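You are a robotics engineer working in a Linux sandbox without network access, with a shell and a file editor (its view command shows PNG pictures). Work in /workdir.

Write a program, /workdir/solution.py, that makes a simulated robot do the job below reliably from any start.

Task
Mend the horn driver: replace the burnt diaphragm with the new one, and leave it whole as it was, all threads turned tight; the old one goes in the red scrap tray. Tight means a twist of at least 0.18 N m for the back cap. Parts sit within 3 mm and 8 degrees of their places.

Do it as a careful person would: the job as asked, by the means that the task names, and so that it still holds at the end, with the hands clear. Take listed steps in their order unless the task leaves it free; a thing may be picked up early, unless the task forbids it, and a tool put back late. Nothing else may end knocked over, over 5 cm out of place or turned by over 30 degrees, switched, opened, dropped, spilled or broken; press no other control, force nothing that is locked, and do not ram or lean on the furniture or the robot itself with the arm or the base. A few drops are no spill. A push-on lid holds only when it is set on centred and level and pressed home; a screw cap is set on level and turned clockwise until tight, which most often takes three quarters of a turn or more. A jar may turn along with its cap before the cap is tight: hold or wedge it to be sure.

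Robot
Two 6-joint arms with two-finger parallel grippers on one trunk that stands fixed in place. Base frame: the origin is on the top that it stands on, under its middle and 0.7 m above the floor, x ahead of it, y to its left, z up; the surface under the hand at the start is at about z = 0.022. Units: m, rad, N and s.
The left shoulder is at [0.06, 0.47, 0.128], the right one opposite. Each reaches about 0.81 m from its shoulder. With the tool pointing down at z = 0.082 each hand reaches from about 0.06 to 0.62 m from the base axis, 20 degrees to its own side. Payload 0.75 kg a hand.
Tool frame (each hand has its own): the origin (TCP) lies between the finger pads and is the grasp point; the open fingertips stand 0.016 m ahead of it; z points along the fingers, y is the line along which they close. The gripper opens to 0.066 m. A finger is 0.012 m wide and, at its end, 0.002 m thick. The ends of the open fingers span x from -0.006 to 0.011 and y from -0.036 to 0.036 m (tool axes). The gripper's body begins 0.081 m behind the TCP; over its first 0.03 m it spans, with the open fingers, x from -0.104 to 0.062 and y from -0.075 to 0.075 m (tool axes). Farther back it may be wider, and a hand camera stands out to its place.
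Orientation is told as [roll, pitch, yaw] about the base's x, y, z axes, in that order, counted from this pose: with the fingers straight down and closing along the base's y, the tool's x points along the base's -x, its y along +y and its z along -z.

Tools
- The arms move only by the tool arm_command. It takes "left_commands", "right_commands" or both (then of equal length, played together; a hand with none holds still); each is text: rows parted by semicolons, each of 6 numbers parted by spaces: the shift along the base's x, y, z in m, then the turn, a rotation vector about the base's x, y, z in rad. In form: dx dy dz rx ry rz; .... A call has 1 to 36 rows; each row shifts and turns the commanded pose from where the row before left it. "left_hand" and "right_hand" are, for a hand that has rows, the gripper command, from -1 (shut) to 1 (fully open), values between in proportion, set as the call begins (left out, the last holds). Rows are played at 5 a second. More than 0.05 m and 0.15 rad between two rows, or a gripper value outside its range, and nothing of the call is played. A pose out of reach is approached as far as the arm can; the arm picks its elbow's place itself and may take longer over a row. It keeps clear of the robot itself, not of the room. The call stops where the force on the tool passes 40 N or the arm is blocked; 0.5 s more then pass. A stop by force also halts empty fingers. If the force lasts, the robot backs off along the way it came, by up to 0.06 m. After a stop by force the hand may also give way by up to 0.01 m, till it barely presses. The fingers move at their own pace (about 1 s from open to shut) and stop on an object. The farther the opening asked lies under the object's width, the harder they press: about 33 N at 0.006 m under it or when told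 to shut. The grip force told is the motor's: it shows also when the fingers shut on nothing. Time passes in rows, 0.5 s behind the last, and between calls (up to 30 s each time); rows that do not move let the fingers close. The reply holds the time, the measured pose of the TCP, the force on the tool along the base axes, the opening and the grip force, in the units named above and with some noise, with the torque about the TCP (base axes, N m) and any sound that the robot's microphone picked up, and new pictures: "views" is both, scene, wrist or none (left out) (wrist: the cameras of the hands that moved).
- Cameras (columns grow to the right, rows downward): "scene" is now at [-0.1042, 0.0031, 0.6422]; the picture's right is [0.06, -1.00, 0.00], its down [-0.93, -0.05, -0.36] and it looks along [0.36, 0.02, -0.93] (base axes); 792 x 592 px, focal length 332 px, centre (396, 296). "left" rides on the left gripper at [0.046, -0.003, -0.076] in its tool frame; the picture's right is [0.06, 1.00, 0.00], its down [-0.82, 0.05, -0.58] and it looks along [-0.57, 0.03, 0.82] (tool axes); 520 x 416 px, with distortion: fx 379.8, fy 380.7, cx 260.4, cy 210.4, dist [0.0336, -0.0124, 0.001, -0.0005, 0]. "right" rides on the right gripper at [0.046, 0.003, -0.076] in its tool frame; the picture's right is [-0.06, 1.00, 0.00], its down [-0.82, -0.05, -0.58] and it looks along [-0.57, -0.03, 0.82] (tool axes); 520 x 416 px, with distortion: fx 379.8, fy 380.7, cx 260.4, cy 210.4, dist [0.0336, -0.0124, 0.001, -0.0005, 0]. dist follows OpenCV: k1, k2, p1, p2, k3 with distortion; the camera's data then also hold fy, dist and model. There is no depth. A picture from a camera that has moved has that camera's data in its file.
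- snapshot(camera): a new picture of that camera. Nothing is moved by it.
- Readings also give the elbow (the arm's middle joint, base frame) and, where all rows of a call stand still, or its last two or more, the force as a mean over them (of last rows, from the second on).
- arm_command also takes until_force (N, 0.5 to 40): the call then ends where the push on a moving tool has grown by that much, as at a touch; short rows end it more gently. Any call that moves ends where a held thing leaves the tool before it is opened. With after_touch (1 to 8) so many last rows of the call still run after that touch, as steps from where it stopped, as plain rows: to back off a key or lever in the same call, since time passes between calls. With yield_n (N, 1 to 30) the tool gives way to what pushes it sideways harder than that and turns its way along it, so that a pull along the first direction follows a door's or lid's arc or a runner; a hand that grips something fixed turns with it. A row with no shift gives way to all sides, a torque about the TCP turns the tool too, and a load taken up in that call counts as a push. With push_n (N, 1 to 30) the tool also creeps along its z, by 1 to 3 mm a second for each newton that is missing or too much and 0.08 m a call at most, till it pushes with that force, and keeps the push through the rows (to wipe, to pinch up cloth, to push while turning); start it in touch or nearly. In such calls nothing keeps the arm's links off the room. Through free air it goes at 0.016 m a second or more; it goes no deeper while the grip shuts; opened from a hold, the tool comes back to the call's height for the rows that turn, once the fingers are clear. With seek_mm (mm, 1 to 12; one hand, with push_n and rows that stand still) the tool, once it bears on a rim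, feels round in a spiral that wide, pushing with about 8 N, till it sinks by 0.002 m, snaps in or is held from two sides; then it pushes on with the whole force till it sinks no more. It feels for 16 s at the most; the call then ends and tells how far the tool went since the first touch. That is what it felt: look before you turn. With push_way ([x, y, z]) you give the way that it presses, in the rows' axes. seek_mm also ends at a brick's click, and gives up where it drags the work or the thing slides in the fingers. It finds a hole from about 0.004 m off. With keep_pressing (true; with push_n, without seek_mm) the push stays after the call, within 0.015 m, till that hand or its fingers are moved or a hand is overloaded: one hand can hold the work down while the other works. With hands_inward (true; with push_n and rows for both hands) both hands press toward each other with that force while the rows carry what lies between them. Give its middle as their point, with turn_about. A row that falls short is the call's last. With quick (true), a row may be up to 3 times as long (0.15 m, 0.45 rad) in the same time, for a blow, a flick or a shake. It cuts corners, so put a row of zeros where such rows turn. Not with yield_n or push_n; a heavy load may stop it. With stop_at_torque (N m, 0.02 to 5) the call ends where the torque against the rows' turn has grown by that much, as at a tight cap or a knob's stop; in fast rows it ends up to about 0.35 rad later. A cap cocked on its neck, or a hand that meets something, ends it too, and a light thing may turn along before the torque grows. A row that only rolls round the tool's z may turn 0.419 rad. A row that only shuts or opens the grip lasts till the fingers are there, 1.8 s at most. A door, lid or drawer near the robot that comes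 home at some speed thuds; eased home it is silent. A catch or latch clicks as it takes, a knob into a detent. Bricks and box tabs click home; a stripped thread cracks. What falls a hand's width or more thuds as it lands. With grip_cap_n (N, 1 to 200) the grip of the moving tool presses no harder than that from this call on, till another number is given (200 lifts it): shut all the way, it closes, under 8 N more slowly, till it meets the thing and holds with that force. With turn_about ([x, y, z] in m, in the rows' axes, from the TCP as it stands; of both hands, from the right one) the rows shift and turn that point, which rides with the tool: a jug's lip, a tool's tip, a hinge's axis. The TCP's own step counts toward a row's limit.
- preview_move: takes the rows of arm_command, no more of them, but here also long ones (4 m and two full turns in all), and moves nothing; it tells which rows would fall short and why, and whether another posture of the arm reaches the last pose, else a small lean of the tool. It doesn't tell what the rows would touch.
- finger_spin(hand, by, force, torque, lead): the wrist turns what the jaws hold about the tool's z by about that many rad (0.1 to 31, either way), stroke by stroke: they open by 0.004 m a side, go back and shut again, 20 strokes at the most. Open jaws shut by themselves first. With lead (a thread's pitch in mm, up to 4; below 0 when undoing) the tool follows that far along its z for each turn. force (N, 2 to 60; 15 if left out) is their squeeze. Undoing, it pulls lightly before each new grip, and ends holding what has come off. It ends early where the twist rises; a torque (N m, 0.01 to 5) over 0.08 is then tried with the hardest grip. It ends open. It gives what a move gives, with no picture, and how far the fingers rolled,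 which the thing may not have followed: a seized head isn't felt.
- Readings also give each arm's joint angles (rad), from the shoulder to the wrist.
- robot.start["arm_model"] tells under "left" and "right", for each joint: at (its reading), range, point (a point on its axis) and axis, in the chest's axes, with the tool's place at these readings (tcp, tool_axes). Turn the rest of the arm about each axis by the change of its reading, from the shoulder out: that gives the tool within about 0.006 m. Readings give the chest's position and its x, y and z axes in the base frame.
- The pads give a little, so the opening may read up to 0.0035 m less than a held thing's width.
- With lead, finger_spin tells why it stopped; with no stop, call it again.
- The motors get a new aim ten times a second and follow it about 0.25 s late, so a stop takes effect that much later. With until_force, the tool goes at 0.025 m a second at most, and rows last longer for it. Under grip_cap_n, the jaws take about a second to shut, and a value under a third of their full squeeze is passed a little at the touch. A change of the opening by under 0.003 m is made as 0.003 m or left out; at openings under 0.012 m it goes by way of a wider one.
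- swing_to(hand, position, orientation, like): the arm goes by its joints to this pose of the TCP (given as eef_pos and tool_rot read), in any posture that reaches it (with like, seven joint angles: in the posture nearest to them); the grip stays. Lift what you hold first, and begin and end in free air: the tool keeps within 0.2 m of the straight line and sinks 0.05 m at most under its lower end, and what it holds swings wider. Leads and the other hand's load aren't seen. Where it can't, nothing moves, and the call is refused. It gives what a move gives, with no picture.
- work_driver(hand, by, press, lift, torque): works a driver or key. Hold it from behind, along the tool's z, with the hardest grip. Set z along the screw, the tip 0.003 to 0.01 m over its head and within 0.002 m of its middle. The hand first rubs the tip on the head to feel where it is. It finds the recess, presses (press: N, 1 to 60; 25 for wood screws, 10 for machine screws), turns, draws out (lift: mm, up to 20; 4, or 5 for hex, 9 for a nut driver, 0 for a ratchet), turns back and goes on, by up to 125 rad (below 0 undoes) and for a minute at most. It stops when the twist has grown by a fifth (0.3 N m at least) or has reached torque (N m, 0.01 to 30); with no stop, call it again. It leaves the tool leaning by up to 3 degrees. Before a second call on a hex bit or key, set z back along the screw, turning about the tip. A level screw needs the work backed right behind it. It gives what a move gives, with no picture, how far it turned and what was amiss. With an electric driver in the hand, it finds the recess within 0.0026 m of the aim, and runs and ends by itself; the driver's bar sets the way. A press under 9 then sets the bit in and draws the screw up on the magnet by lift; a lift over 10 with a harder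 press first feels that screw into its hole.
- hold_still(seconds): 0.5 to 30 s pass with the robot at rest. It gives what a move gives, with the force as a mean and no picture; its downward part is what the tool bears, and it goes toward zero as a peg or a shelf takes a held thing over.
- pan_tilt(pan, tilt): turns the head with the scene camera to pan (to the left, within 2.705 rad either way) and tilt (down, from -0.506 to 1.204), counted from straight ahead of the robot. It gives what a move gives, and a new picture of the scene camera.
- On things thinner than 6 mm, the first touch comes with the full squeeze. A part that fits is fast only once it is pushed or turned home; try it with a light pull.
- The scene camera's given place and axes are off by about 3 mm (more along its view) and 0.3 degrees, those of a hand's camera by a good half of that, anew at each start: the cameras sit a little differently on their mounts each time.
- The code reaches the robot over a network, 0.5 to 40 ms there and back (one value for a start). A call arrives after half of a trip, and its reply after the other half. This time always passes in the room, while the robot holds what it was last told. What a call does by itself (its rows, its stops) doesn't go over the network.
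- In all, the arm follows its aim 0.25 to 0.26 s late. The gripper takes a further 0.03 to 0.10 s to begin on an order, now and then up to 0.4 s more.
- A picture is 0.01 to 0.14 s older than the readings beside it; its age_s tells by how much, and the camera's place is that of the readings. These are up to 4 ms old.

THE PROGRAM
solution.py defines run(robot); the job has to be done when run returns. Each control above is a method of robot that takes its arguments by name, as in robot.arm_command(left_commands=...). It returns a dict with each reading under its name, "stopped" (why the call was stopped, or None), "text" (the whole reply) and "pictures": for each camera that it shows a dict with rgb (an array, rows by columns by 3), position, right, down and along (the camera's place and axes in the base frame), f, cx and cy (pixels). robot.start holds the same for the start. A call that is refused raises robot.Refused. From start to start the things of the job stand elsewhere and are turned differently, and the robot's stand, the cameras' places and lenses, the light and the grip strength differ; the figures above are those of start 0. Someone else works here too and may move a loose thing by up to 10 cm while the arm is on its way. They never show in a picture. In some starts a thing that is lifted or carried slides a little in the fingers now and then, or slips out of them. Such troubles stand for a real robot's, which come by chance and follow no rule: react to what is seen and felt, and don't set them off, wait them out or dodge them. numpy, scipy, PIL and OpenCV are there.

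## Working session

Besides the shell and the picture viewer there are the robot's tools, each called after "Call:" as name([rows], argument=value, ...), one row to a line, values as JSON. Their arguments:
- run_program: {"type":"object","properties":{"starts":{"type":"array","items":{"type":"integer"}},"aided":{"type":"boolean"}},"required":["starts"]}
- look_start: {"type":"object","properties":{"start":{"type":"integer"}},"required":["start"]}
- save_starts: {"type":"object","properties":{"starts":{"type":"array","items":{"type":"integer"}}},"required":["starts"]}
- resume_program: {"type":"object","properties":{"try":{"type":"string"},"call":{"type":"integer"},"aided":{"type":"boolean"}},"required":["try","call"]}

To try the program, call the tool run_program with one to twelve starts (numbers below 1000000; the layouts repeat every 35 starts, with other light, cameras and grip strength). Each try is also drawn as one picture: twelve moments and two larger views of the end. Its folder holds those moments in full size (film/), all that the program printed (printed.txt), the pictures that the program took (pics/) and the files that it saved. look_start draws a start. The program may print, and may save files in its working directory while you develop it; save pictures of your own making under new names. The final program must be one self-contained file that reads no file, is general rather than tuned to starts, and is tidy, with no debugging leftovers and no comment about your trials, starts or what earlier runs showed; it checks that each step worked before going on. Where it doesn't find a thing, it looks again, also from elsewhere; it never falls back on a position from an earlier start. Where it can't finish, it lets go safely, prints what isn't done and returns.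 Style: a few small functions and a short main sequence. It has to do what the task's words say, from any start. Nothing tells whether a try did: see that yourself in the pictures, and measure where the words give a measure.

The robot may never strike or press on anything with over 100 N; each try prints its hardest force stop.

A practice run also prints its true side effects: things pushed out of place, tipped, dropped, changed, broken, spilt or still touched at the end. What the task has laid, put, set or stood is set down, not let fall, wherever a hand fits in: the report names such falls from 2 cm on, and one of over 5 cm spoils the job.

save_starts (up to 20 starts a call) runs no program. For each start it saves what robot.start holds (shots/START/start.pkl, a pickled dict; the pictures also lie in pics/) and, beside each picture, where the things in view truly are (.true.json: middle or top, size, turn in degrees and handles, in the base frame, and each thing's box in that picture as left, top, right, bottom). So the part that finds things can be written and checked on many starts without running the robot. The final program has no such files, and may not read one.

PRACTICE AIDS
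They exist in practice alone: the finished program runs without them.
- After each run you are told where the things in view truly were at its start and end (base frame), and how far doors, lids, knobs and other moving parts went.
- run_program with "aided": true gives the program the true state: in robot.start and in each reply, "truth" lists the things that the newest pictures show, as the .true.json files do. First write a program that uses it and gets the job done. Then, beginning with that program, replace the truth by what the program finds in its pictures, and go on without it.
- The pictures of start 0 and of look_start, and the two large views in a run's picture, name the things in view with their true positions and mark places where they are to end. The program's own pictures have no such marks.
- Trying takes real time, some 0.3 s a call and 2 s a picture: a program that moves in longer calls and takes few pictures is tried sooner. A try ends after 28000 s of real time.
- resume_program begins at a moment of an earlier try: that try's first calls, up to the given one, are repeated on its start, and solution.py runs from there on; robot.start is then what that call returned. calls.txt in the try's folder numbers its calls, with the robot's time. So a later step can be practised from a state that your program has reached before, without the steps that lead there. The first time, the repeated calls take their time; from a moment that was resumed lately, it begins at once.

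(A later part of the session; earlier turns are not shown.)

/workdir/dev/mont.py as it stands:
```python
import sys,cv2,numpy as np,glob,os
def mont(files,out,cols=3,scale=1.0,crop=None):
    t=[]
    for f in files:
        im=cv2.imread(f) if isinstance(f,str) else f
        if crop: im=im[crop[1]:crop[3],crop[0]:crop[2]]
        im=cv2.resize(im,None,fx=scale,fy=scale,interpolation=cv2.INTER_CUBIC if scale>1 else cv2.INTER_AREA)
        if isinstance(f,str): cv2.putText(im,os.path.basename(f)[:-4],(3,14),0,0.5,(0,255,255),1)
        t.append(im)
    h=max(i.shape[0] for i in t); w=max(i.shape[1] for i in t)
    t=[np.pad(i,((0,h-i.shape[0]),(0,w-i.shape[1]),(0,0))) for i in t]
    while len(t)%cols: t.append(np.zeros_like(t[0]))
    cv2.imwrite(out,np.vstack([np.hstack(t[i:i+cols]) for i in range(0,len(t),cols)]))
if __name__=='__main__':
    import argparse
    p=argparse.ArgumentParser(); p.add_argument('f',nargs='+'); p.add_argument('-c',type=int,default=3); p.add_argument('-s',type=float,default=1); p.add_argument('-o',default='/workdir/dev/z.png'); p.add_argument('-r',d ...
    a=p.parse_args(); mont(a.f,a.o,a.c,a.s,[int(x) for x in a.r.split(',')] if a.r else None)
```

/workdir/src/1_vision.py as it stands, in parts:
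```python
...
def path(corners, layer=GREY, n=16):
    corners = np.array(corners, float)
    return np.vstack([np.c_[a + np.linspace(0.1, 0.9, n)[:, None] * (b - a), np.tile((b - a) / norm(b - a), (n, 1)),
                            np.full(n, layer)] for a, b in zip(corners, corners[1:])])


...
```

```bash
cd /workdir; cat src/3_arm.py src/4_scene.py src/9_debug.py; cat dev/lib.py dev/replay.py dev/f.sh dev/build.sh
```

```text
# ---------------------------------------------------------------- the arms

JOINTS = [0, 1, 3, 4, 5, 6]
FRICTION = np.array([2, 16, 6, 1.5, 3, 1]) / 1000           # how far each joint trails its aim, rad
SCATTER = np.array([0.3, 1.2, 0.7, 0.6, 0.6, 0.15]) / 1000  # error that moving a sticky joint brings, m
WEIGHTS = np.array([1, 1, 0.7, 0.06, 0.06, 0.03])           # what errors of shift and turn count for
OPEN, GRIP = 0.066, 0.03
STILL = np.zeros(6)


def split(twist, pace):
    count = int(min(32, 1 + max(norm(twist[:3]) / pace, norm(twist[3:]) / 0.13)))
    return [twist / count] * count


class Arm:
    """One arm. `reading` is the tool's pose by the motors, `pose` the same as corrected by its camera."""

    def __init__(self, robot, side):
        self.robot, self.side = robot, side
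        self.model = robot.start["arm_model"][side]
        self.outward = 1 if side == "left" else -1
        self.axis = DOWN[:3, 2]
        self.offset, self.skew = np.zeros(3), np.eye(4)
        self.mount, self.mount_match = np.zeros(3), 0
        self.read(robot.start)

    def read(self, reply):
        turn = Rotation.from_euler("xyz", reply[self.side + "_tool_rot"]).as_rotvec()
        self.reading = frame(reply[self.side + "_eef_pos"], turn) @ DOWN
        self.angles = np.array(reply[self.side + "_joint angles"])
        self.width = reply[self.side + "_gripper_width"]
        self.load = -reply[self.side + "_contact_force"][2]
        self.torque = reply[self.side + "_moment"][2]

    @property
    def pose(self):
        return placed(self.skew @ self.reading, self.reading[:3, 3] + self.offset)

    def correct(self, seen, true):
        """Learn the readings' error from a thing whose true pose is known."""
        pose = true @ inv(seen) @ self.pose
        self.offset, self.skew = pose[:3, 3] - self.reading[:3, 3], placed(pose @ inv(self.reading), 0)

    def twist_to(self, goal):
        return gap(placed(self.skew.T @ goal, goal[:3, 3] - self.offset), self.reading)

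    def send(self, rows, opening=None, **options):
        if opening is not None:
            options[self.side + "_hand"] = 2 * opening / OPEN - 1
        options[self.side + "_commands"] = "; ".join(" ".join(f"{v:.5f}" for v in row) for row in rows)
        try:
            reply = self.robot.arm_command(**options)
        except self.robot.Refused as refusal:
            raise Trouble(refusal)
        self.read(reply)
        for row in rows:
            self.axis = Rotation.from_rotvec(row[3:]).apply(self.axis)
        if reply["stopped"]:
            self.axis = self.reading[:3, 2]
            if "stop_at_torque" not in options:
                raise Trouble(reply["stopped"])

    def jacobian(self):
        pose, axes, points = np.eye(4), [], []
        for j in JOINTS:
            axes.append(pose[:3, :3] @ self.model["axis"][j])
            points.append(carried(pose, self.model["point"][j]))
            pose = frame(points[-1], axes[-1] * (self.angles[j] - self.model["at"][j])) @ frame(-points[-1]) @ pose
        return np.vstack([np.cross(axes, carried(pose, self.model["tcp"]) - points).T, np.transpose(axes)])

    def plan(self, goal):
        """Joint steps toward a pose, leaving out joints that would add more error than they take away."""
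        effect, miss = WEIGHTS[:, None] * self.jacobian(), WEIGHTS * self.twist_to(goal)
        plans = [np.linalg.lstsq(effect * used, miss, rcond=None)[0] * used for used in product((0, 1), repeat=6)]
        return min(plans, key=lambda steps: norm(effect @ steps - miss) ** 2 + norm(SCATTER[steps != 0]) ** 2)

    def lead(self, steps):
        """How far the aim must run ahead before these joints follow."""
        return self.jacobian() @ (np.sign(steps) * FRICTION)

    def travel(self, goal):
        """A long straight move. Every move leaves the joints unstrained, so that they don't creep later."""
        turn = self.wrist(goal) - self.wrist(self.pose)
        if abs(turn) > 2:
            self.roll(turn)
        twist = self.twist_to(goal)
        self.send(split(twist, 0.025))
        self.send([-self.jacobian() @ np.clip(np.linalg.solve(self.jacobian(), twist) / 2, -FRICTION, FRICTION)])

    def move(self, goal, pace=0.005):
        """A short straight move with the joints' friction taken up."""
        steps = self.plan(goal)
        self.send([self.lead(steps), *split(self.jacobian() @ steps, pace), STILL, -self.lead(steps)])

    def settle(self, goal, tries=6):
        """Move, and correct by the readings for as long as that helps."""
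        for _ in range(tries):
            if self.plan(goal)[:5].any() or abs(self.twist_to(goal)[5]) > 0.01:
                self.move(goal)

    def roll(self, angle, rise=0.0, pace=0.4, **options):
        """Turn about the wrist's own axis, anticlockwise as seen from above."""
        count = int(abs(angle) / pace) + 1
        self.send([np.r_[-self.axis * rise, -self.axis * angle] / count] * count + [STILL], **options)

    def bear(self, depth):
        """Aim this much lower (or higher), with the joints' friction taken up."""
        shift = np.array([0, 0, -depth, 0, 0, 0])
        self.send([shift + self.lead(np.linalg.solve(self.jacobian(), shift))])

    def grip(self, opening):
        self.send([STILL] * 4, opening)

    def yaw(self):
        return yaw_of(self.pose)

    def easy_yaw(self, pose):
        """The yaw at which the wrist is in the middle of its range."""
        x, y = pose[:2, 3] - self.model["point"][0][:2]
        return np.arctan2(y, x)

    def wrist(self, pose):
        return wrapped(yaw_of(pose) - self.easy_yaw(pose))

    def work_yaw(self, pose, along=False):
        """A yaw that keeps the gripper's long side toward the robot; along: closing along the pose's y."""
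        yaw = self.easy_yaw(pose) - self.outward
        return yaw + wrapped(yaw_of(pose) - yaw, np.pi) if along else yaw

    def lift(self, height):
        self.move(frame((0, 0, height)) @ self.pose)

    def go_over(self, goal, height):
        """Reach a pose from above, crossing the bench with the TCP at this height or higher."""
        height = max(height, goal[2, 3])
        if norm(gap(goal, self.pose)[:2]) > 0.02:
            if self.pose[2, 3] < height - 0.01:
                self.lift(height - self.pose[2, 3])
            self.travel(placed(goal, (*goal[:2, 3], height)))
        if norm(gap(goal, self.pose)[:3]) > 0.04:
            self.travel(frame((0, 0, 0.01)) @ goal)
        self.settle(goal, 3)

    def park(self):
        """Up and to the side, out of the head's view of the bench."""
        goal = upright(0.17, 0.26 * self.outward, 0.26, -self.outward * np.pi / 2) @ DOWN
        if norm(gap(goal, self.pose)[:3]) > 0.03:
            clear = 0.26 if self.pose[0, 3] > 0.28 else 0.15
            if self.pose[2, 3] < clear - 0.01:
                self.lift(clear - self.pose[2, 3])
            self.travel(goal)

    def look(self):
        """A wrist picture with the fingers masked; their outline tells how the camera sits on its mount."""
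        view = View(self.robot.snapshot(camera=self.side)["pictures"][self.side])
        if self.mount_match < 0.9 and self.width > OPEN - 0.001:
            edges = finger_edges(self.width)
            seen, match = fit(view, edges, slid_to_match(view, edges, self.reading, 0.007), [0.004] * 3 + [0] * 3, (10, 6, 3, 2))
            if match > self.mount_match:
                self.mount, self.mount_match = (inv(seen) @ self.reading)[:3, 3], match
        view.pose = self.pose @ frame(self.mount) @ inv(self.reading) @ view.pose
        return view.without(*(carried(self.pose, hull) for hull in finger_hulls(self.width)))


# ---------------------------------------------------------------- the bench as the head sees it

CELL = 0.002
BENCH = np.stack(np.meshgrid(np.arange(-0.03, 0.33, CELL), np.arange(-0.36, 0.36, CELL), indexing="ij"), -1)
PATCH = np.stack(np.meshgrid(*[np.arange(-50, 51) * CELL] * 2, indexing="ij"), -1)


def plan_of(view, image, z):
    """A picture layer redrawn as a plan of the bench at one height."""
    return sample(image, view.pixels(np.dstack([BENCH, np.full(BENCH.shape[:2], z)])), 0)


def rim_score(plan, distance):
    """How far the plan is higher inside a shape than outside, along most of its rim."""
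    bearing = np.arctan2(PATCH[..., 1], PATCH[..., 0])
    scores = []
    for sector in np.arange(8) * np.pi / 4:
        rim = (abs(wrapped(bearing - sector)) < np.pi / 8) & (abs(distance) < 0.008) & (abs(distance) > 0.001)
        inner, outer = rim & (distance < 0), rim & (distance > 0)
        scores.append(cv2.filter2D(plan, -1, inner / inner.sum() - outer / outer.sum()))
    return np.sort(scores, axis=0)[:6].mean(0)


def find_box(view, layer, half, z):
    """Pose on the bench of the best rectangle of this colour and size."""
    plan, trials = plan_of(view, view.layers[layer], z), []
    for yaw in np.arange(-np.pi / 2, np.pi / 2, 0.15):
        score = rim_score(plan, (abs(PATCH @ upright(yaw=yaw)[:2, :2]) - half).max(-1))
        trials.append((score.max(), *BENCH.reshape(-1, 2)[score.argmax()], yaw))
    _, x, y, yaw = max(trials)
    return upright(x, y, 0, yaw)


def find_driver(view):
    """Pose of the driver and how well it matches; the red dot tells which way round it stands."""
    plate = find_box(view, BLUE, (0.05, 0.065), 0.0129)
    pose = max(plate, plate @ upright(yaw=np.pi), key=lambda way: sample(view.layers[RED], view.pixels(carried(way, RED_DOT)), 0).max())
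    return fit(view, driver_edges(eye_in(view, pose)), pose, [0.005, 0.005, 0, 0, 0, 0.1], (3, 2))


def distance_from(pose):
    return norm(BENCH - pose[:2, 3], axis=-1)


def likely_places(view, part, near, taken):
    """Where a loose part may lie, the likeliest first. taken: poses of other things."""
    score = rim_score(part.blueness * plan_of(view, view.layers[BLUE], part.height / 2), norm(PATCH, axis=-1) - part.radius)
    score *= np.exp(-(distance_from(near) / 0.3) ** 2) * (distance_from(upright()) > 0.07)
    for pose in taken:
        score[distance_from(pose) < 0.045] = 0
    for _ in range(4):
        pose = upright(*BENCH.reshape(-1, 2)[score.argmax()])
        yield pose
        score[distance_from(pose) < 0.03] = 0


def bare_wood(view):
    """Plan of where the bench top shows its own colour."""
    colour = np.dstack([plan_of(view, gaussian_filter(view.rgb[..., k], 1.5), 0) for k in range(3)]) + 1e-3
    tint = colour / colour.sum(-1, keepdims=True)
    other = norm(tint - np.median(tint, axis=(0, 1)), axis=-1) > 0.022
    return cv2.morphologyEx(other.astype(np.uint8), cv2.MORPH_OPEN, np.ones((7, 7))) == 0


# ================================================================ debugging harness (not part of the final program)
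import pickle as _pk, time as _time
np.set_printoptions(suppress=True, linewidth=220, precision=4)
_S = dict(n=0, k=0, t=0, view=None, im=None, rec=[], truth={})
_f = None
def log(*a):
    global _f
    if _f is None: _f = open('log.txt', 'w')
    print(*a, file=_f, flush=True)
def mm(v): return '[' + ' '.join(f'{1e3*x:.1f}' for x in v) + ']'
def ps(T): return mm(T[:3, 3]) + ' tilt' + mm(T[:2, 2] * np.sign(T[2, 2])) + f' yaw {yaw_of(T):.3f}'
class _Robot:
    def __init__(s, r): s.r = r; s.start = r.start; s.Refused = r.Refused
    def __getattr__(s, name):
        def call(**kw):
            o = getattr(s.r, name)(**kw); _S['n'] += 1; _S['t'] = o.get('clock', _S['t'])
            _S['rec'].append((_S['n'], name, kw, {k: v for k, v in o.items() if k not in ('pictures', 'truth')}))
            extra = [t for t in o['text'].split('\n') if not t.startswith(('left_', 'right_', 'chest', 'head pan', 'clock', 'left joints', 'right joints', 'truth'))]
            if name == 'arm_command':
                h = 'left' if 'left_commands' in kw else 'right'
                rows = np.array([r.split() for r in kw[h + '_commands'].split(';')], float); z = (Rotation.from_euler('xyz', o[h + '_tool_rot']).as_matrix() @ DOWN[:3, :3])[:2, 2]
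                log(f"{_S['n']} {_S['t']:.0f}s {h[0]} d{mm(rows.sum(0))}", *[f'{k[-4:]}={v:.2f}' for k, v in kw.items() if 'commands' not in k], '->', mm(o[h + '_eef_pos']), mm(-z), o[h + '_tool_rot'][2],
                    'F', *o[h + '_contact_force'], 'Mz', o[h + '_moment'][2], 'w', o[h + '_gripper_width'], o[h + '_grip_force'], o['stopped'] or '', *extra)
            elif name != 'snapshot': log(_S['n'], name, kw, o['stopped'], *extra)
            if isinstance(o.get('truth'), list):
                for t in o['truth']:
                    if any(k in t['name'] for k in ('diaphragm', 'back cap', 'clamp', 'magnet')):
                        v = (t.get('centre'), t.get('yaw'), t.get('tilt'))
                        if _S['truth'].get(t['name']) != v: _S['truth'][t['name']] = v; log('      T', t['name'], *v)
            return o
        return call
_view_init = View.__init__
def _vi(self, picture):
    _view_init(self, picture); self.pic = picture; self.n = _S['n']; self.raw = picture['rgb']; self.drawn = [None]
View.__init__ = _vi
_fit = fit
def fit(view, edges, pose, slack, reaches=(8, 5, 3, 2)):
    out, q = _fit(view, edges, pose, slack, reaches)
    if view.drawn[0] is None: view.drawn[0] = np.ascontiguousarray((255 * (view.raw[:, :, ::-1] / 255) ** .7).astype(np.uint8))
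    at = edge_pixels(view, edges, out)[0]; hid = sample(view.hidden, at, 1) > 0
    for u, h in zip(np.round(at).astype(int), hid):
        if not h and 0 <= u[0] < view.drawn[0].shape[1] and 0 <= u[1] < view.drawn[0].shape[0]: view.drawn[0][u[1], u[0]] = (0, 255, 0)
    cv2.imwrite(f'fit{view.n:03d}.png', view.drawn[0])
    return out, q
_fp, _fd = fit_part, fit_driver
def fit_part(view, part, pose, *a, **k):
    out, q = _fp(view, part, pose, *a, **k); log(f'   {view.n} see {part.name} q {q:.2f}', ps(out), 'moved', mm(gap(out, pose)[:3]))
    _pk.dump((part.name, view.pic, view.pose, np.packbits(view.hidden), pose, a, k, out, q), open(f'see{view.n:03d}_{part.name[:3]}.pkl', 'wb')); return out, q
def fit_driver(view, pose, *a, **k):
    out, q = _fd(view, pose, *a, **k); log(f'   {view.n} see driver q {q:.2f}', ps(out), 'moved', mm(gap(out, pose)[:3]))
    _pk.dump(('driver', view.pic, view.pose, np.packbits(view.hidden), pose, a, k, out, q), open(f'see{view.n:03d}_dri.pkl', 'wb')); return out, q
def _trace(cls, name):
    f = getattr(cls, name)
    def g(self, *a, **k):
        log('##', name, *[getattr(x, 'name', None) or (mm(x[:3, 3]) if np.ndim(x) == 2 else x) for x in a])
        return f(self, *a, **k)
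    setattr(cls, name, g)
if 'Job' in globals():
    for _n in ('survey', 'unscrew', 'pick', 'set_aside', 'scrap', 'seat', 'screw_on', 'free_hand', 'find', 'inspect', 'tighten_stroke'):
        if hasattr(Job, _n): _trace(Job, _n)
_settle = Arm.settle
def _st(self, goal, tries=6):
    _settle(self, goal, tries); log('   miss', mm(gap(goal, self.pose)), 'at', mm(self.pose[:3, 3]))
Arm.settle = _st
_survey = Job.survey
def _su(self):
    try: _survey(self)
    finally:
        if self.overview is not None: _pk.dump(self.overview.pic, open(f"scene{_S['n']:03d}.pkl", 'wb'))
Job.survey = _su
_run = run
def run(robot):
    try: _run(_Robot(robot))
    finally: _pk.dump((robot.start['arm_model'], _S['rec']), open('rec.pkl', 'wb'))
import pickle, glob, numpy as np, cv2, sys, os
sys.path.insert(0,'/workdir/dev')
from mont import mont
np.set_printoptions(suppress=True, linewidth=220, precision=4)
def load(g, files='1234'):
    for k in files:
        for f in glob.glob(f'/workdir/src/{k}_*.py'): exec(compile(open(f).read(), f, 'exec'), g)
def mm(v): return '[' + ' '.join(f'{1e3*x:.1f}' for x in v) + ']'
def see(g, f):
    name,pic,pose,hid,prior,a,k,out,q = pickle.load(open(f,'rb'))
    v = g['View'](pic); v.pose = pose; v.hidden = np.unpackbits(hid)[:v.hidden.size].reshape(v.hidden.shape); v.raw=pic['rgb']
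    return name,v,prior,a,k,out,q
def ortho(g, v, pose, z, half=0.03, px=0.0001):
    r=np.arange(-half,half,px); X,Y=np.meshgrid(r,-r)
    P=g['carried'](pose,np.dstack([X,Y,np.full(X.shape,z)]))
    uv=v.pixels(P).astype(np.float32)
    return cv2.remap(v.raw[:,:,::-1],uv[...,0],uv[...,1],cv2.INTER_CUBIC)
def grid(im, half=0.03, px=0.0001, step=0.005):
    im=im.copy(); o=im.copy()
    for t in np.arange(-half,half,step):
        k=int(round((t+half)/px)); cv2.line(o,(k,0),(k,im.shape[0]),(0,255,0),1); cv2.line(o,(0,k),(im.shape[1],k),(0,255,0),1)
    return cv2.addWeighted(im,0.8,o,0.2,0)
"""replay.py GLOB... : refit saved part sightings with the current code"""
from lib import *
load(globals())
parts={p.name:p for p in (CAP,RING,BURNT,NEW)}
draw='-d' in sys.argv; ims=[]
for pat in [a for a in sys.argv[1:] if a[0]!='-']:
  for f in sorted(glob.glob('/workdir/runs/'+pat)):
    name,v,prior,a,k,out,q=see(globals(),f)
    if name=='driver': o,q2=fit_driver(v,prior,*a,**k); E=driver_edges(eye_in(v,o))
    else:
        p=parts[name]; o,q2=fit_part(v,p,prior,*a,**k); E=np.vstack([p.edges(eye_in(v,o)),p.marks])
    print(f[14:-4],f'q {q:.2f}->{q2:.2f}','moved',mm(gap(o,prior)),'z %.1f'%(o[2,3]*1e3),'dist %.0f'%(1e3*norm(v.pose[:3,3]-o[:3,3])))
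    if draw:
        im=np.ascontiguousarray((255*(v.raw[:,:,::-1]/255)**.7).astype(np.uint8)); at=edge_pixels(v,E,o)[0]
        c=np.clip(at.mean(0),[130,130],[390,286]).astype(int); S=2
        im=cv2.resize(im[c[1]-130:c[1]+130,c[0]-130:c[0]+130],None,fx=S,fy=S,interpolation=cv2.INTER_CUBIC)
        for u,h in zip(at,sample(v.hidden,at,1)>0):
            if not h: cv2.circle(im,tuple(np.round((u-c+130.5)*S-.5).astype(int).tolist()),1,(0,255,0),-1)
        cv2.putText(im,f[14:-4],(3,14),0,0.5,(0,255,255),1); ims.append(im)
if draw: mont(ims[:12],'/workdir/dev/z.png',3 if len(ims)<10 else 4, 1 if len(ims)<10 else .8)
#!/bin/sh
sed -E 's/ d\[([-0-9.]+ [-0-9.]+ [-0-9.]+) [-0-9.]+ [-0-9.]+ / d[\1 /; s/; the commanded.*//' | cut -c1-${1:-170}
cd /workdir; cat src/[1-5]_*.py src/9_debug.py > solution.py; python -c "import solution"
```

View /workdir/start0/pics/000_scene.png

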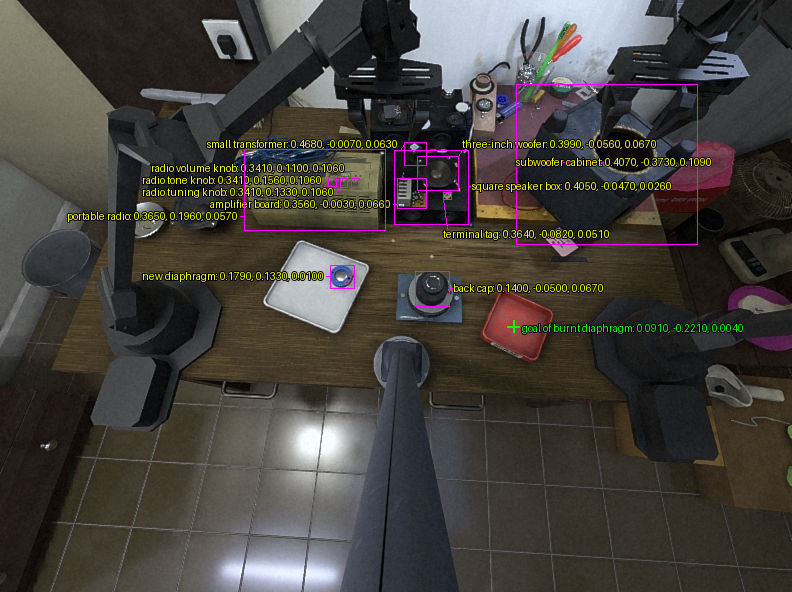

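```bash
cd /workdir/runs; ls 017_start6 | grep -v -E '^(see|fit)'; for s in 7 16 18 19; do echo == $s; grep -n -B6 '!! TROUBLE' 017_start$s/log.txt | sh ../dev/f.sh 150 | head -24; done
```

```text
calls.txt
film
film.png
log.txt
pics
printed.txt
rec.pkl
scene006.pkl
scene084.pkl
scene123.pkl
scene162.pkl
scene199.pkl
solution.py
== 7
116-75 121s r d[-0.7 0.8 -0.0 2.1] -> [141.2 -50.5 105.6] [3.4 6.4] 2.377 F -0.2 -0.8 -1.7 Mz 0.0 w 0.0657 0.0 
117-   miss [0.1 0.3 0.2 2.7 -4.3 0.2] at [141.9 -52.3 101.8]
118-76 123s r d[0.0 0.0 0.0 0.0] hand=-0.09 -> [141.2 -50.4 105.8] [4.9 5.0] 2.375 F -0.7 0.1 0.5 Mz 0.01 w 0.0407 23.8 
119-      T back cap [0.14, -0.05, 0.074] 134.0 0
120-77 126s r d[0.0 0.0 35.0 0.3] -> [141.8 -48.1 141.5] [2.8 0.1] 2.379 F 1.5 1.6 -0.9 Mz -0.03 w 0.0297 0.1 stopped in row 10 (right hand): the held
121-      T back cap [0.14, -0.05, 0.074] 126.0 0
122:!! TROUBLE stopped in row 10 (right hand): the held thing left the tool
--
304-      T burnt diaphragm [0.07, -0.237, 0.042] -118.0 1
305-189 285s r d[0.8 -1.1 -0.7 -3.5] -> [68.9 -236.6 56.4] [-15.7 19.6] 2.657 F -0.2 -0.8 -2.1 Mz 0.02 w 0.0447 24.1 
306-      T burnt diaphragm [0.07, -0.239, 0.041] -118.0 1
307-   miss [0.5 1.6 -0.1 9.0 0.8 2.8] at [72.3 -236.1 52.7]
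308-   190 see burnt diaphragm q 0.91 [73.6 -238.2 34.2] tilt[-0.7 13.7] yaw -0.640 moved [0.2 -0.4 0.1]
309-   TRAY 0.2413793103448276 [-1.2 -18.8 -0.5 -1.9 -1.2 29.1]
310:!! TROUBLE the scrap tray is not where it was
--
399-244 368s r d[0.4 1.0 0.0 -1.5] -> [68.7 -235.3 56.1] [1.2 -6.3] 2.662 F 0.1 1.0 -0.6 Mz 0.03 w 0.0447 24.3 
400-245 369s r d[0.4 -0.0 0.0 -1.6] -> [70.0 -235.4 56.5] [1.2 -6.3] 2.662 F -0.1 1.7 -1.1 Mz 0.01 w 0.0447 24.4 
401-      T burnt diaphragm [0.071, -0.238, 0.04] -118.0 0
402-   miss [-0.9 0.7 -0.3 -0.8 -3.6 -2.4] at [73.4 -234.9 52.8]
403-   246 see burnt diaphragm q 0.92 [74.7 -236.4 34.2] tilt[10.2 -5.1] yaw -0.629 moved [-0.2 0.2 -0.1]
404-   TRAY 0.34375 [-2.2 -14.9 -0.1 -37.6 -6.9 -65.2]
405:!! TROUBLE the scrap tray is not where it was
--
== 16
405-239 359s r d[-1.1 -0.8 5.0 3.3] -> [256.6 -94.6 147.7] [3.9 15.8] 2.07 F 0.8 0.8 -3.3 Mz 0.03 w 0.0659 0.1 
406-240 362s r d[0.7 1.6 -37.0 -4.2] -> [257.4 -92.3 115.6] [4.9 -13.3] 2.063 F 2.3 5.1 0.8 Mz -0.01 w 0.0659 0.0 
407-241 363s r d[-0.1 -0.1 -5.0 0.0] -> [256.9 -92.6 112.1] [10.5 -6.8] 2.065 F 0.0 -0.7 -1.2 Mz 0.02 w 0.0659 0.0 
408-242 364s r d[0.3 -0.4 -1.4 -1.2] -> [257.2 -93.0 110.7] [10.5 -6.8] 2.065 F 0.6 -0.6 -1.8 Mz -0.02 w 0.0659 0.0 
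409-   miss [0.1 0.0 -0.1 -3.1 1.8 0.8] at [260.9 -93.3 111.4]
410-   243 see back cap q 0.21 [281.5 -117.9 8.0] tilt[4.9 -21.7] yaw -0.290 moved [20.5 -24.7 7.7]
411:!! TROUBLE the back cap is not where it should be
--
806-504 721s r d[1.7 -0.5 -2.2 -4.2] -> [141.2 -51.2 167.0] [7.9 -14.8] 2.363 F 0.4 4.3 1.9 Mz 0.01 w 0.0659 0.1 
807-505 722s r d[-1.2 -0.4 -6.0 2.5] -> [140.8 -51.8 162.2] [7.8 -14.8] 2.361 F -0.3 0.7 0.2 Mz 0.03 w 0.0659 0.0 
808-506 724s r d[-0.8 0.2 0.0 2.0] -> [139.7 -51.7 162.1] [7.9 -14.8] 2.367 F -0.6 -1.9 -0.7 Mz -0.02 w 0.0659 0.1 
809-   miss [0.3 0.3 -1.2 -14.2 1.3 -6.0] at [143.1 -50.9 163.2]
810-   507 see driver q 0.85 [143.2 -50.2 0.3] tilt[-7.5 -0.4] yaw -0.005 moved [-0.3 0.4 0.3]
811-   507 see back cap q 0.30 [152.2 -51.3 58.6] tilt[5.6 -22.5] yaw -0.005 moved [8.8 -0.7 7.6]
812:!! TROUBLE the back cap is not where it should be
--
1261-      T back cap [0.251, -0.148, 0.023] -154.0 1
1262-808 1134s r d[0.0 0.0 0.0 0.0] hand=0.82 -> [250.6 -147.7 51.3] [13.8 -1.6] 1.984 F 0.3 2.5 -0.7 Mz 0.01 w 0.0597 0.1 
1263-      T back cap [0.251, -0.148, 0.023] -154.0 0
1264-809 1137s r d[-0.1 0.1 35.0 1.3] -> [251.0 -147.8 86.4] [11.1 -2.8] 1.986 F 1.0 2.0 0.7 Mz 0.02 w 0.0597 0.0 
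1265-810 1138s r d[0.0 0.0 0.0 0.0] hand=1.00 -> [251.0 -147.8 86.5] [11.1 -2.8] 1.986 F 0.1 -0.3 -1.1 Mz 0.01 w 0.0655 0.0 
1266-   811 see back cap q 0.95 [255.1 -146.5 0.3] tilt[0.2 -2.4] yaw -0.363 moved [-0.9 -0.5 0.3]
1267:!! TROUBLE the back cap does not screw down
--
== 18
446-277 398s r d[-0.0 1.1 8.1 1.3] -> [260.3 -101.8 131.6] [-5.7 5.1] 2.009 F -0.4 -3.8 -2.0 Mz -0.02 w 0.0659 0.0 
447-278 400s r d[1.9 1.2 -20.1 -2.5] -> [264.7 -99.4 112.1] [1.5 20.5] 2.005 F 1.4 3.6 -0.3 Mz -0.04 w 0.0659 0.0 
448-279 401s r d[-2.4 -1.1 0.0 3.7] -> [263.8 -100.1 112.2] [6.5 24.0] 2.005 F 0.9 1.5 -1.6 Mz 0.02 w 0.0659 0.0 
449-280 402s r d[-1.5 -0.3 -1.0 2.7] -> [261.8 -100.1 111.9] [5.2 28.9] 2.008 F 0.2 2.1 -0.4 Mz 0.01 w 0.0659 0.0 
450-   miss [0.4 -0.5 -0.4 7.4 1.9 -1.4] at [260.1 -96.5 111.0]
451-   281 see back cap q 0.16 [278.1 -115.6 -6.4] tilt[-1.3 -7.5] yaw -0.295 moved [17.5 -18.7 -6.0]
452:!! TROUBLE the back cap is not where it should be
--
899-581 807s r d[-1.5 -0.6 -32.0 3.8] -> [261.1 -72.5 51.6] [-4.0 33.9] 2.047 F -1.7 -3.7 -1.0 Mz 0.03 w 0.0407 29.7 
900-      T back cap [0.259, -0.07, 0.023] 33.0 0
901-582 809s r d[0.0 0.0 0.0 0.0] hand=0.82 -> [260.9 -72.4 51.6] [-3.1 32.2] 2.047 F 0.0 1.7 -0.2 Mz -0.03 w 0.0596 0.1 
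902-583 811s r d[0.1 -0.1 35.0 -1.7] -> [262.2 -71.9 87.0] [-4.4 34.8] 2.045 F -2.0 -2.9 -1.5 Mz -0.01 w 0.0596 0.2 
903-584 813s r d[0.0 0.0 0.0 0.0] hand=1.00 -> [262.0 -71.7 87.0] [-4.4 34.8] 2.044 F 0.2 -0.7 -0.8 Mz 0.02 w 0.0655 0.0 
904-   585 see back cap q 0.95 [260.8 -70.1 -0.2] tilt[7.3 -2.9] yaw -0.271 moved [-1.2 -2.1 -0.2]
905:!! TROUBLE the back cap does not screw down
--
1339-884 1218s r d[0.8 -0.4 -32.4 -1.2] -> [242.1 -168.5 52.2] [0.3 30.5] 1.967 F -0.2 -0.6 -1.1 Mz 0.03 w 0.0405 30.2 
1340-      T back cap [0.24, -0.166, 0.023] -86.0 0
1341-885 1220s r d[0.0 0.0 0.0 0.0] hand=0.82 -> [242.1 -168.4 52.3] [0.3 30.5] 1.967 F 0.7 1.6 -0.4 Mz 0.01 w 0.0596 0.1 
1342-886 1223s r d[0.1 -0.1 35.0 -1.6] -> [242.8 -168.9 87.8] [-1.9 23.0] 1.963 F -0.5 -0.2 0.7 Mz 0.02 w 0.0596 0.1 
1343-887 1224s r d[0.0 0.0 0.0 0.0] hand=1.00 -> [242.8 -168.8 87.8] [-1.6 22.1] 1.963 F 0.2 -0.3 -0.7 Mz 0.01 w 0.0655 0.1 
1344-   888 see back cap q 0.92 [240.9 -164.0 -0.4] tilt[14.6 -2.3] yaw -0.332 moved [-1.1 -0.0 -0.4]
1345:!! TROUBLE the back cap does not screw down
--
== 19
771-496 716s r d[0.0 0.0 0.0 -117.2] -> [137.8 -53.8 123.1] [-8.3 20.0] 1.379 F -0.7 0.4 -0.7 Mz 0.04 w 0.066 0.0 
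772-497 718s r d[-0.4 1.2 38.4 991.8] -> [137.8 -50.3 162.3] [54.6 -14.2] 2.368 F 1.2 4.7 2.2 Mz -0.01 w 0.066 0.0 
773-498 720s r d[-0.4 -2.3 -0.8 1.8] -> [137.4 -53.2 161.9] [19.3 -21.7] 2.368 F 0.2 2.7 0.6 Mz -0.02 w 0.066 0.0 
774-   miss [0.0 0.6 -0.4 0.2 -0.2 3.0] at [139.8 -47.8 162.4]
775-   499 see driver q 0.74 [140.4 -44.9 -0.3] tilt[-4.6 -5.7] yaw 0.011 moved [0.6 2.3 -0.3]
776-   499 see back cap q 0.24 [138.2 -55.9 59.4] tilt[11.3 21.6] yaw 0.011 moved [-1.6 -8.7 8.4]
777:!! TROUBLE the back cap is not where it should be
--
1219-789 1117s r d[1.5 -2.3 -49.1 -4.6] -> [255.1 -114.2 100.0] [7.8 -43.6] 2.07 F 0.7 0.9 1.6 Mz -0.03 w 0.0406 33.4 
1220-      T back cap [0.257, -0.116, 0.072] -116.0 1
1221-790 1118s r d[0.1 1.9 8.2 1.0] -> [255.4 -113.8 99.1] [6.1 -44.5] 2.07 F 1.4 2.9 -0.2 Mz 0.01 w 0.0406 33.1 
1222-      T back cap [0.258, -0.115, 0.071] -116.0 1
1223-791 1119s r d[2.3 1.3 -18.9 -3.8] -> [257.2 -113.2 81.1] [20.2 -18.7] 2.063 F -0.6 -1.4 0.6 Mz -0.02 w 0.03 0.1 stopped in row 6 (right hand): th
1224-      T back cap [0.257, -0.116, 0.023] -115.0 0
1225:!! TROUBLE stopped in row 6 (right hand): the held thing left the tool
--
1265-817 1154s r d[0.0 0.0 0.0 0.0] hand=-0.09 -> [254.8 -114.1 50.1] [14.2 -24.2] 2.065 F 1.2 2.2 -0.4 Mz -0.04 w 0.0406 32.9 
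1266-818 1156s r d[-0.2 0.1 30.0 2.2] -> [253.9 -114.0 80.4] [11.8 -25.5] 2.075 F 0.6 -0.3 -0.8 Mz 0.02 w 0.0406 32.9 
1267-      T back cap [0.256, -0.116, 0.053] -114.0 0
1268-   819 see back cap q 0.84 [257.0 -111.8 30.8] tilt[-15.3 -1.3] yaw 0.010 moved [0.3 0.1 0.2]
1269-820 1159s r d[0.0 0.0 69.2 3.5] -> [254.7 -112.5 119.7] [12.7 -27.3] 2.072 F 0.4 0.5 0.6 Mz 0.04 w 0.03 0.1 stopped in row 9 (right hand): the he
1270-      T back cap [0.212, -0.153, 0.023] -98.0 0
1271:!! TROUBLE stopped in row 9 (right hand): the held thing left the tool
--
```

```bash
cd /workdir/runs; grep -n -E 'see back cap|T back cap' 017_start16/log.txt | sed -n 1,40p | cut -c1-150 | awk 'NR>14'; echo; grep -n -E 'see back cap|T back cap' 017_start18/log.txt | cut -c1-150 | sed -n 16,45p; cd ..; python - <<'E'
import sys; sys.path.insert(0,'dev')
import cv2
from mont import mont
ims=[cv2.imread(f) for f in ['runs/017_start16/fit243.png','runs/017_start18/fit281.png','runs/017_start7/fit190.png','runs/017_start7/fit246.png','runs/017_start16/fit507.png','runs/017_start19/fit499.png']]
mont(ims,'dev/z.png',3,1)
E
```

```text
88:      T back cap [0.14, -0.05, 0.074] 156.0 1
90:      T back cap [0.14, -0.05, 0.073] 156.0 0
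100:   62 see back cap q 0.90 [143.7 -50.7 50.3] tilt[3.8 1.9] yaw 0.004 moved [-0.1 -0.1 -0.7]
104:   64 see back cap q 0.88 [143.7 -50.7 50.9] tilt[2.8 -2.1] yaw 0.004 moved [-0.1 -0.1 -0.1]
108:   66 see back cap q 0.82 [143.6 -50.6 51.1] tilt[3.4 -0.4] yaw 0.004 moved [-0.2 0.0 0.1]
111:      T back cap [0.14, -0.05, 0.074] 156.0 0
113:      T back cap [0.14, -0.049, 0.109] 156.0 0
114:   69 see back cap q 0.83 [143.4 -50.0 87.0] tilt[-0.7 -5.9] yaw 0.005 moved [0.2 -0.3 0.4]
116:      T back cap [0.255, -0.095, 0.108] 139.0 1
118:      T back cap [0.255, -0.095, 0.109] 139.0 1
120:      T back cap [0.258, -0.09, 0.077] 139.0 2
123:      T back cap [0.258, -0.094, 0.052] 139.0 0
125:      T back cap [0.26, -0.092, 0.052] 139.0 0
127:      T back cap [0.257, -0.093, 0.052] 139.0 0
131:   77 see back cap q 0.85 [261.1 -93.8 29.8] tilt[-1.2 -2.8] yaw -0.290 moved [-0.2 0.2 -0.2]
133:      T back cap [0.257, -0.093, 0.023] 139.0 0
137:   82 see back cap q 0.94 [261.0 -93.2 0.4] tilt[2.1 -4.3] yaw -0.290 moved [-1.0 0.8 0.4]
340:      T back cap [0.24, -0.147, 0.023] 138.0 0
410:   243 see back cap q 0.21 [281.5 -117.9 8.0] tilt[4.9 -21.7] yaw -0.290 moved [20.5 -24.7 7.7]
428:   254 see back cap q 0.18 [236.5 -96.9 5.3] tilt[-121.1 -94.0] yaw 0.006 moved [-24.5 -3.7 3.3]
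429:   254 see back cap q 0.17 [235.9 -95.0 7.9] tilt[8.7 -255.8] yaw -0.000 moved [-25.2 -1.8 5.9]
430:   254 see back cap q 0.10 [236.4 -108.4 11.2] tilt[68.8 196.4] yaw -0.002 moved [-24.6 -15.2 9.2]
431:   254 see back cap q 0.11 [274.7 -93.3 1.0] tilt[144.5 11.8] yaw 0.002 moved [13.7 -0.1 -1.0]
432:   254 see back cap q 0.16 [274.8 -111.5 -2.4] tilt[-294.8 -17.8] yaw 0.005 moved [13.8 -18.3 -4.4]
433:   254 see back cap q 0.20 [250.7 -93.2 14.4] tilt[19.7 -42.4] yaw -0.000 moved [-10.3 0.0 2.4]
434:   254 see back cap q 0.15 [236.6 -96.4 9.2] tilt[5.6 -232.4] yaw 0.000 moved [-24.4 -3.1 -2.8]

85:      T back cap [0.14, -0.05, 0.074] 156.0 1
87:      T back cap [0.14, -0.05, 0.073] 156.0 0
97:   58 see back cap q 0.91 [143.1 -50.4 50.5] tilt[1.7 5.6] yaw 0.000 moved [0.1 0.2 -0.5]
105:   64 see back cap q 0.89 [143.1 -50.4 50.8] tilt[-0.2 4.5] yaw 0.000 moved [0.1 0.1 -0.2]
113:   70 see back cap q 0.83 [143.1 -50.4 51.1] tilt[0.1 2.2] yaw 0.000 moved [0.1 0.1 0.1]
116:      T back cap [0.14, -0.05, 0.074] 156.0 0
118:      T back cap [0.14, -0.048, 0.109] 156.0 0
119:   73 see back cap q 0.84 [142.9 -48.8 86.9] tilt[0.9 -1.2] yaw -0.003 moved [-0.1 0.3 0.2]
121:      T back cap [0.259, -0.099, 0.108] 139.0 1
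123:      T back cap [0.258, -0.099, 0.11] 139.0 0
125:      T back cap [0.263, -0.092, 0.076] 139.0 2
128:      T back cap [0.26, -0.096, 0.052] 139.0 0
131:      T back cap [0.26, -0.096, 0.053] 139.0 0
135:   81 see back cap q 0.89 [261.7 -96.5 29.6] tilt[-2.2 0.5] yaw -0.295 moved [0.3 -0.5 -0.3]
137:      T back cap [0.26, -0.097, 0.023] 139.0 0
141:   86 see back cap q 0.96 [260.6 -96.9 -0.5] tilt[5.7 2.4] yaw -0.295 moved [-1.4 -0.9 -0.5]
367:      T back cap [0.252, -0.128, 0.023] 139.0 0
369:      T back cap [0.246, -0.153, 0.023] 139.0 0
451:   281 see back cap q 0.16 [278.1 -115.6 -6.4] tilt[-1.3 -7.5] yaw -0.295 moved [17.5 -18.7 -6.0]
469:   292 see back cap q 0.13 [243.1 -103.7 -0.9] tilt[47.7 5.9] yaw 0.000 moved [-17.5 -6.7 -2.9]
470:   292 see back cap q 0.17 [246.7 -100.7 6.5] tilt[-8.5 -273.0] yaw 0.000 moved [-13.8 -3.8 4.5]
471:   292 see back cap q 0.12 [232.7 -106.6 8.0] tilt[-14.8 240.7] yaw 0.000 moved [-27.8 -9.7 6.0]
472:   292 see back cap q 0.14 [230.2 -105.7 13.5] tilt[246.4 24.6] yaw 0.006 moved [-30.3 -8.8 11.5]
473:   292 see back cap q 0.17 [271.4 -113.7 -3.4] tilt[-296.0 -65.5] yaw 0.018 moved [10.8 -16.8 -5.4]
474:   292 see back cap q 0.13 [233.6 -104.7 11.5] tilt[42.4 0.9] yaw 0.000 moved [-27.0 -7.7 -0.5]
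475:   292 see back cap q 0.14 [232.6 -98.2 9.5] tilt[39.5 -209.5] yaw 0.001 moved [-28.0 -1.3 -2.5]
476:   292 see back cap q 0.16 [233.0 -105.3 8.9] tilt[8.4 100.4] yaw -0.001 moved [-27.6 -8.3 -3.1]
477:   292 see back cap q 0.12 [230.0 -105.7 14.1] tilt[261.7 15.6] yaw 0.004 moved [-30.6 -8.8 2.1]
478:   292 see back cap q 0.13 [272.8 -116.8 3.7] tilt[-299.8 -34.5] yaw 0.009 moved [12.2 -19.9 -8.3]
486:   298 see back cap q 0.90 [246.0 -153.2 0.2] tilt[5.6 -1.4] yaw -0.000 moved [-8.0 2.8 -1.8]
```

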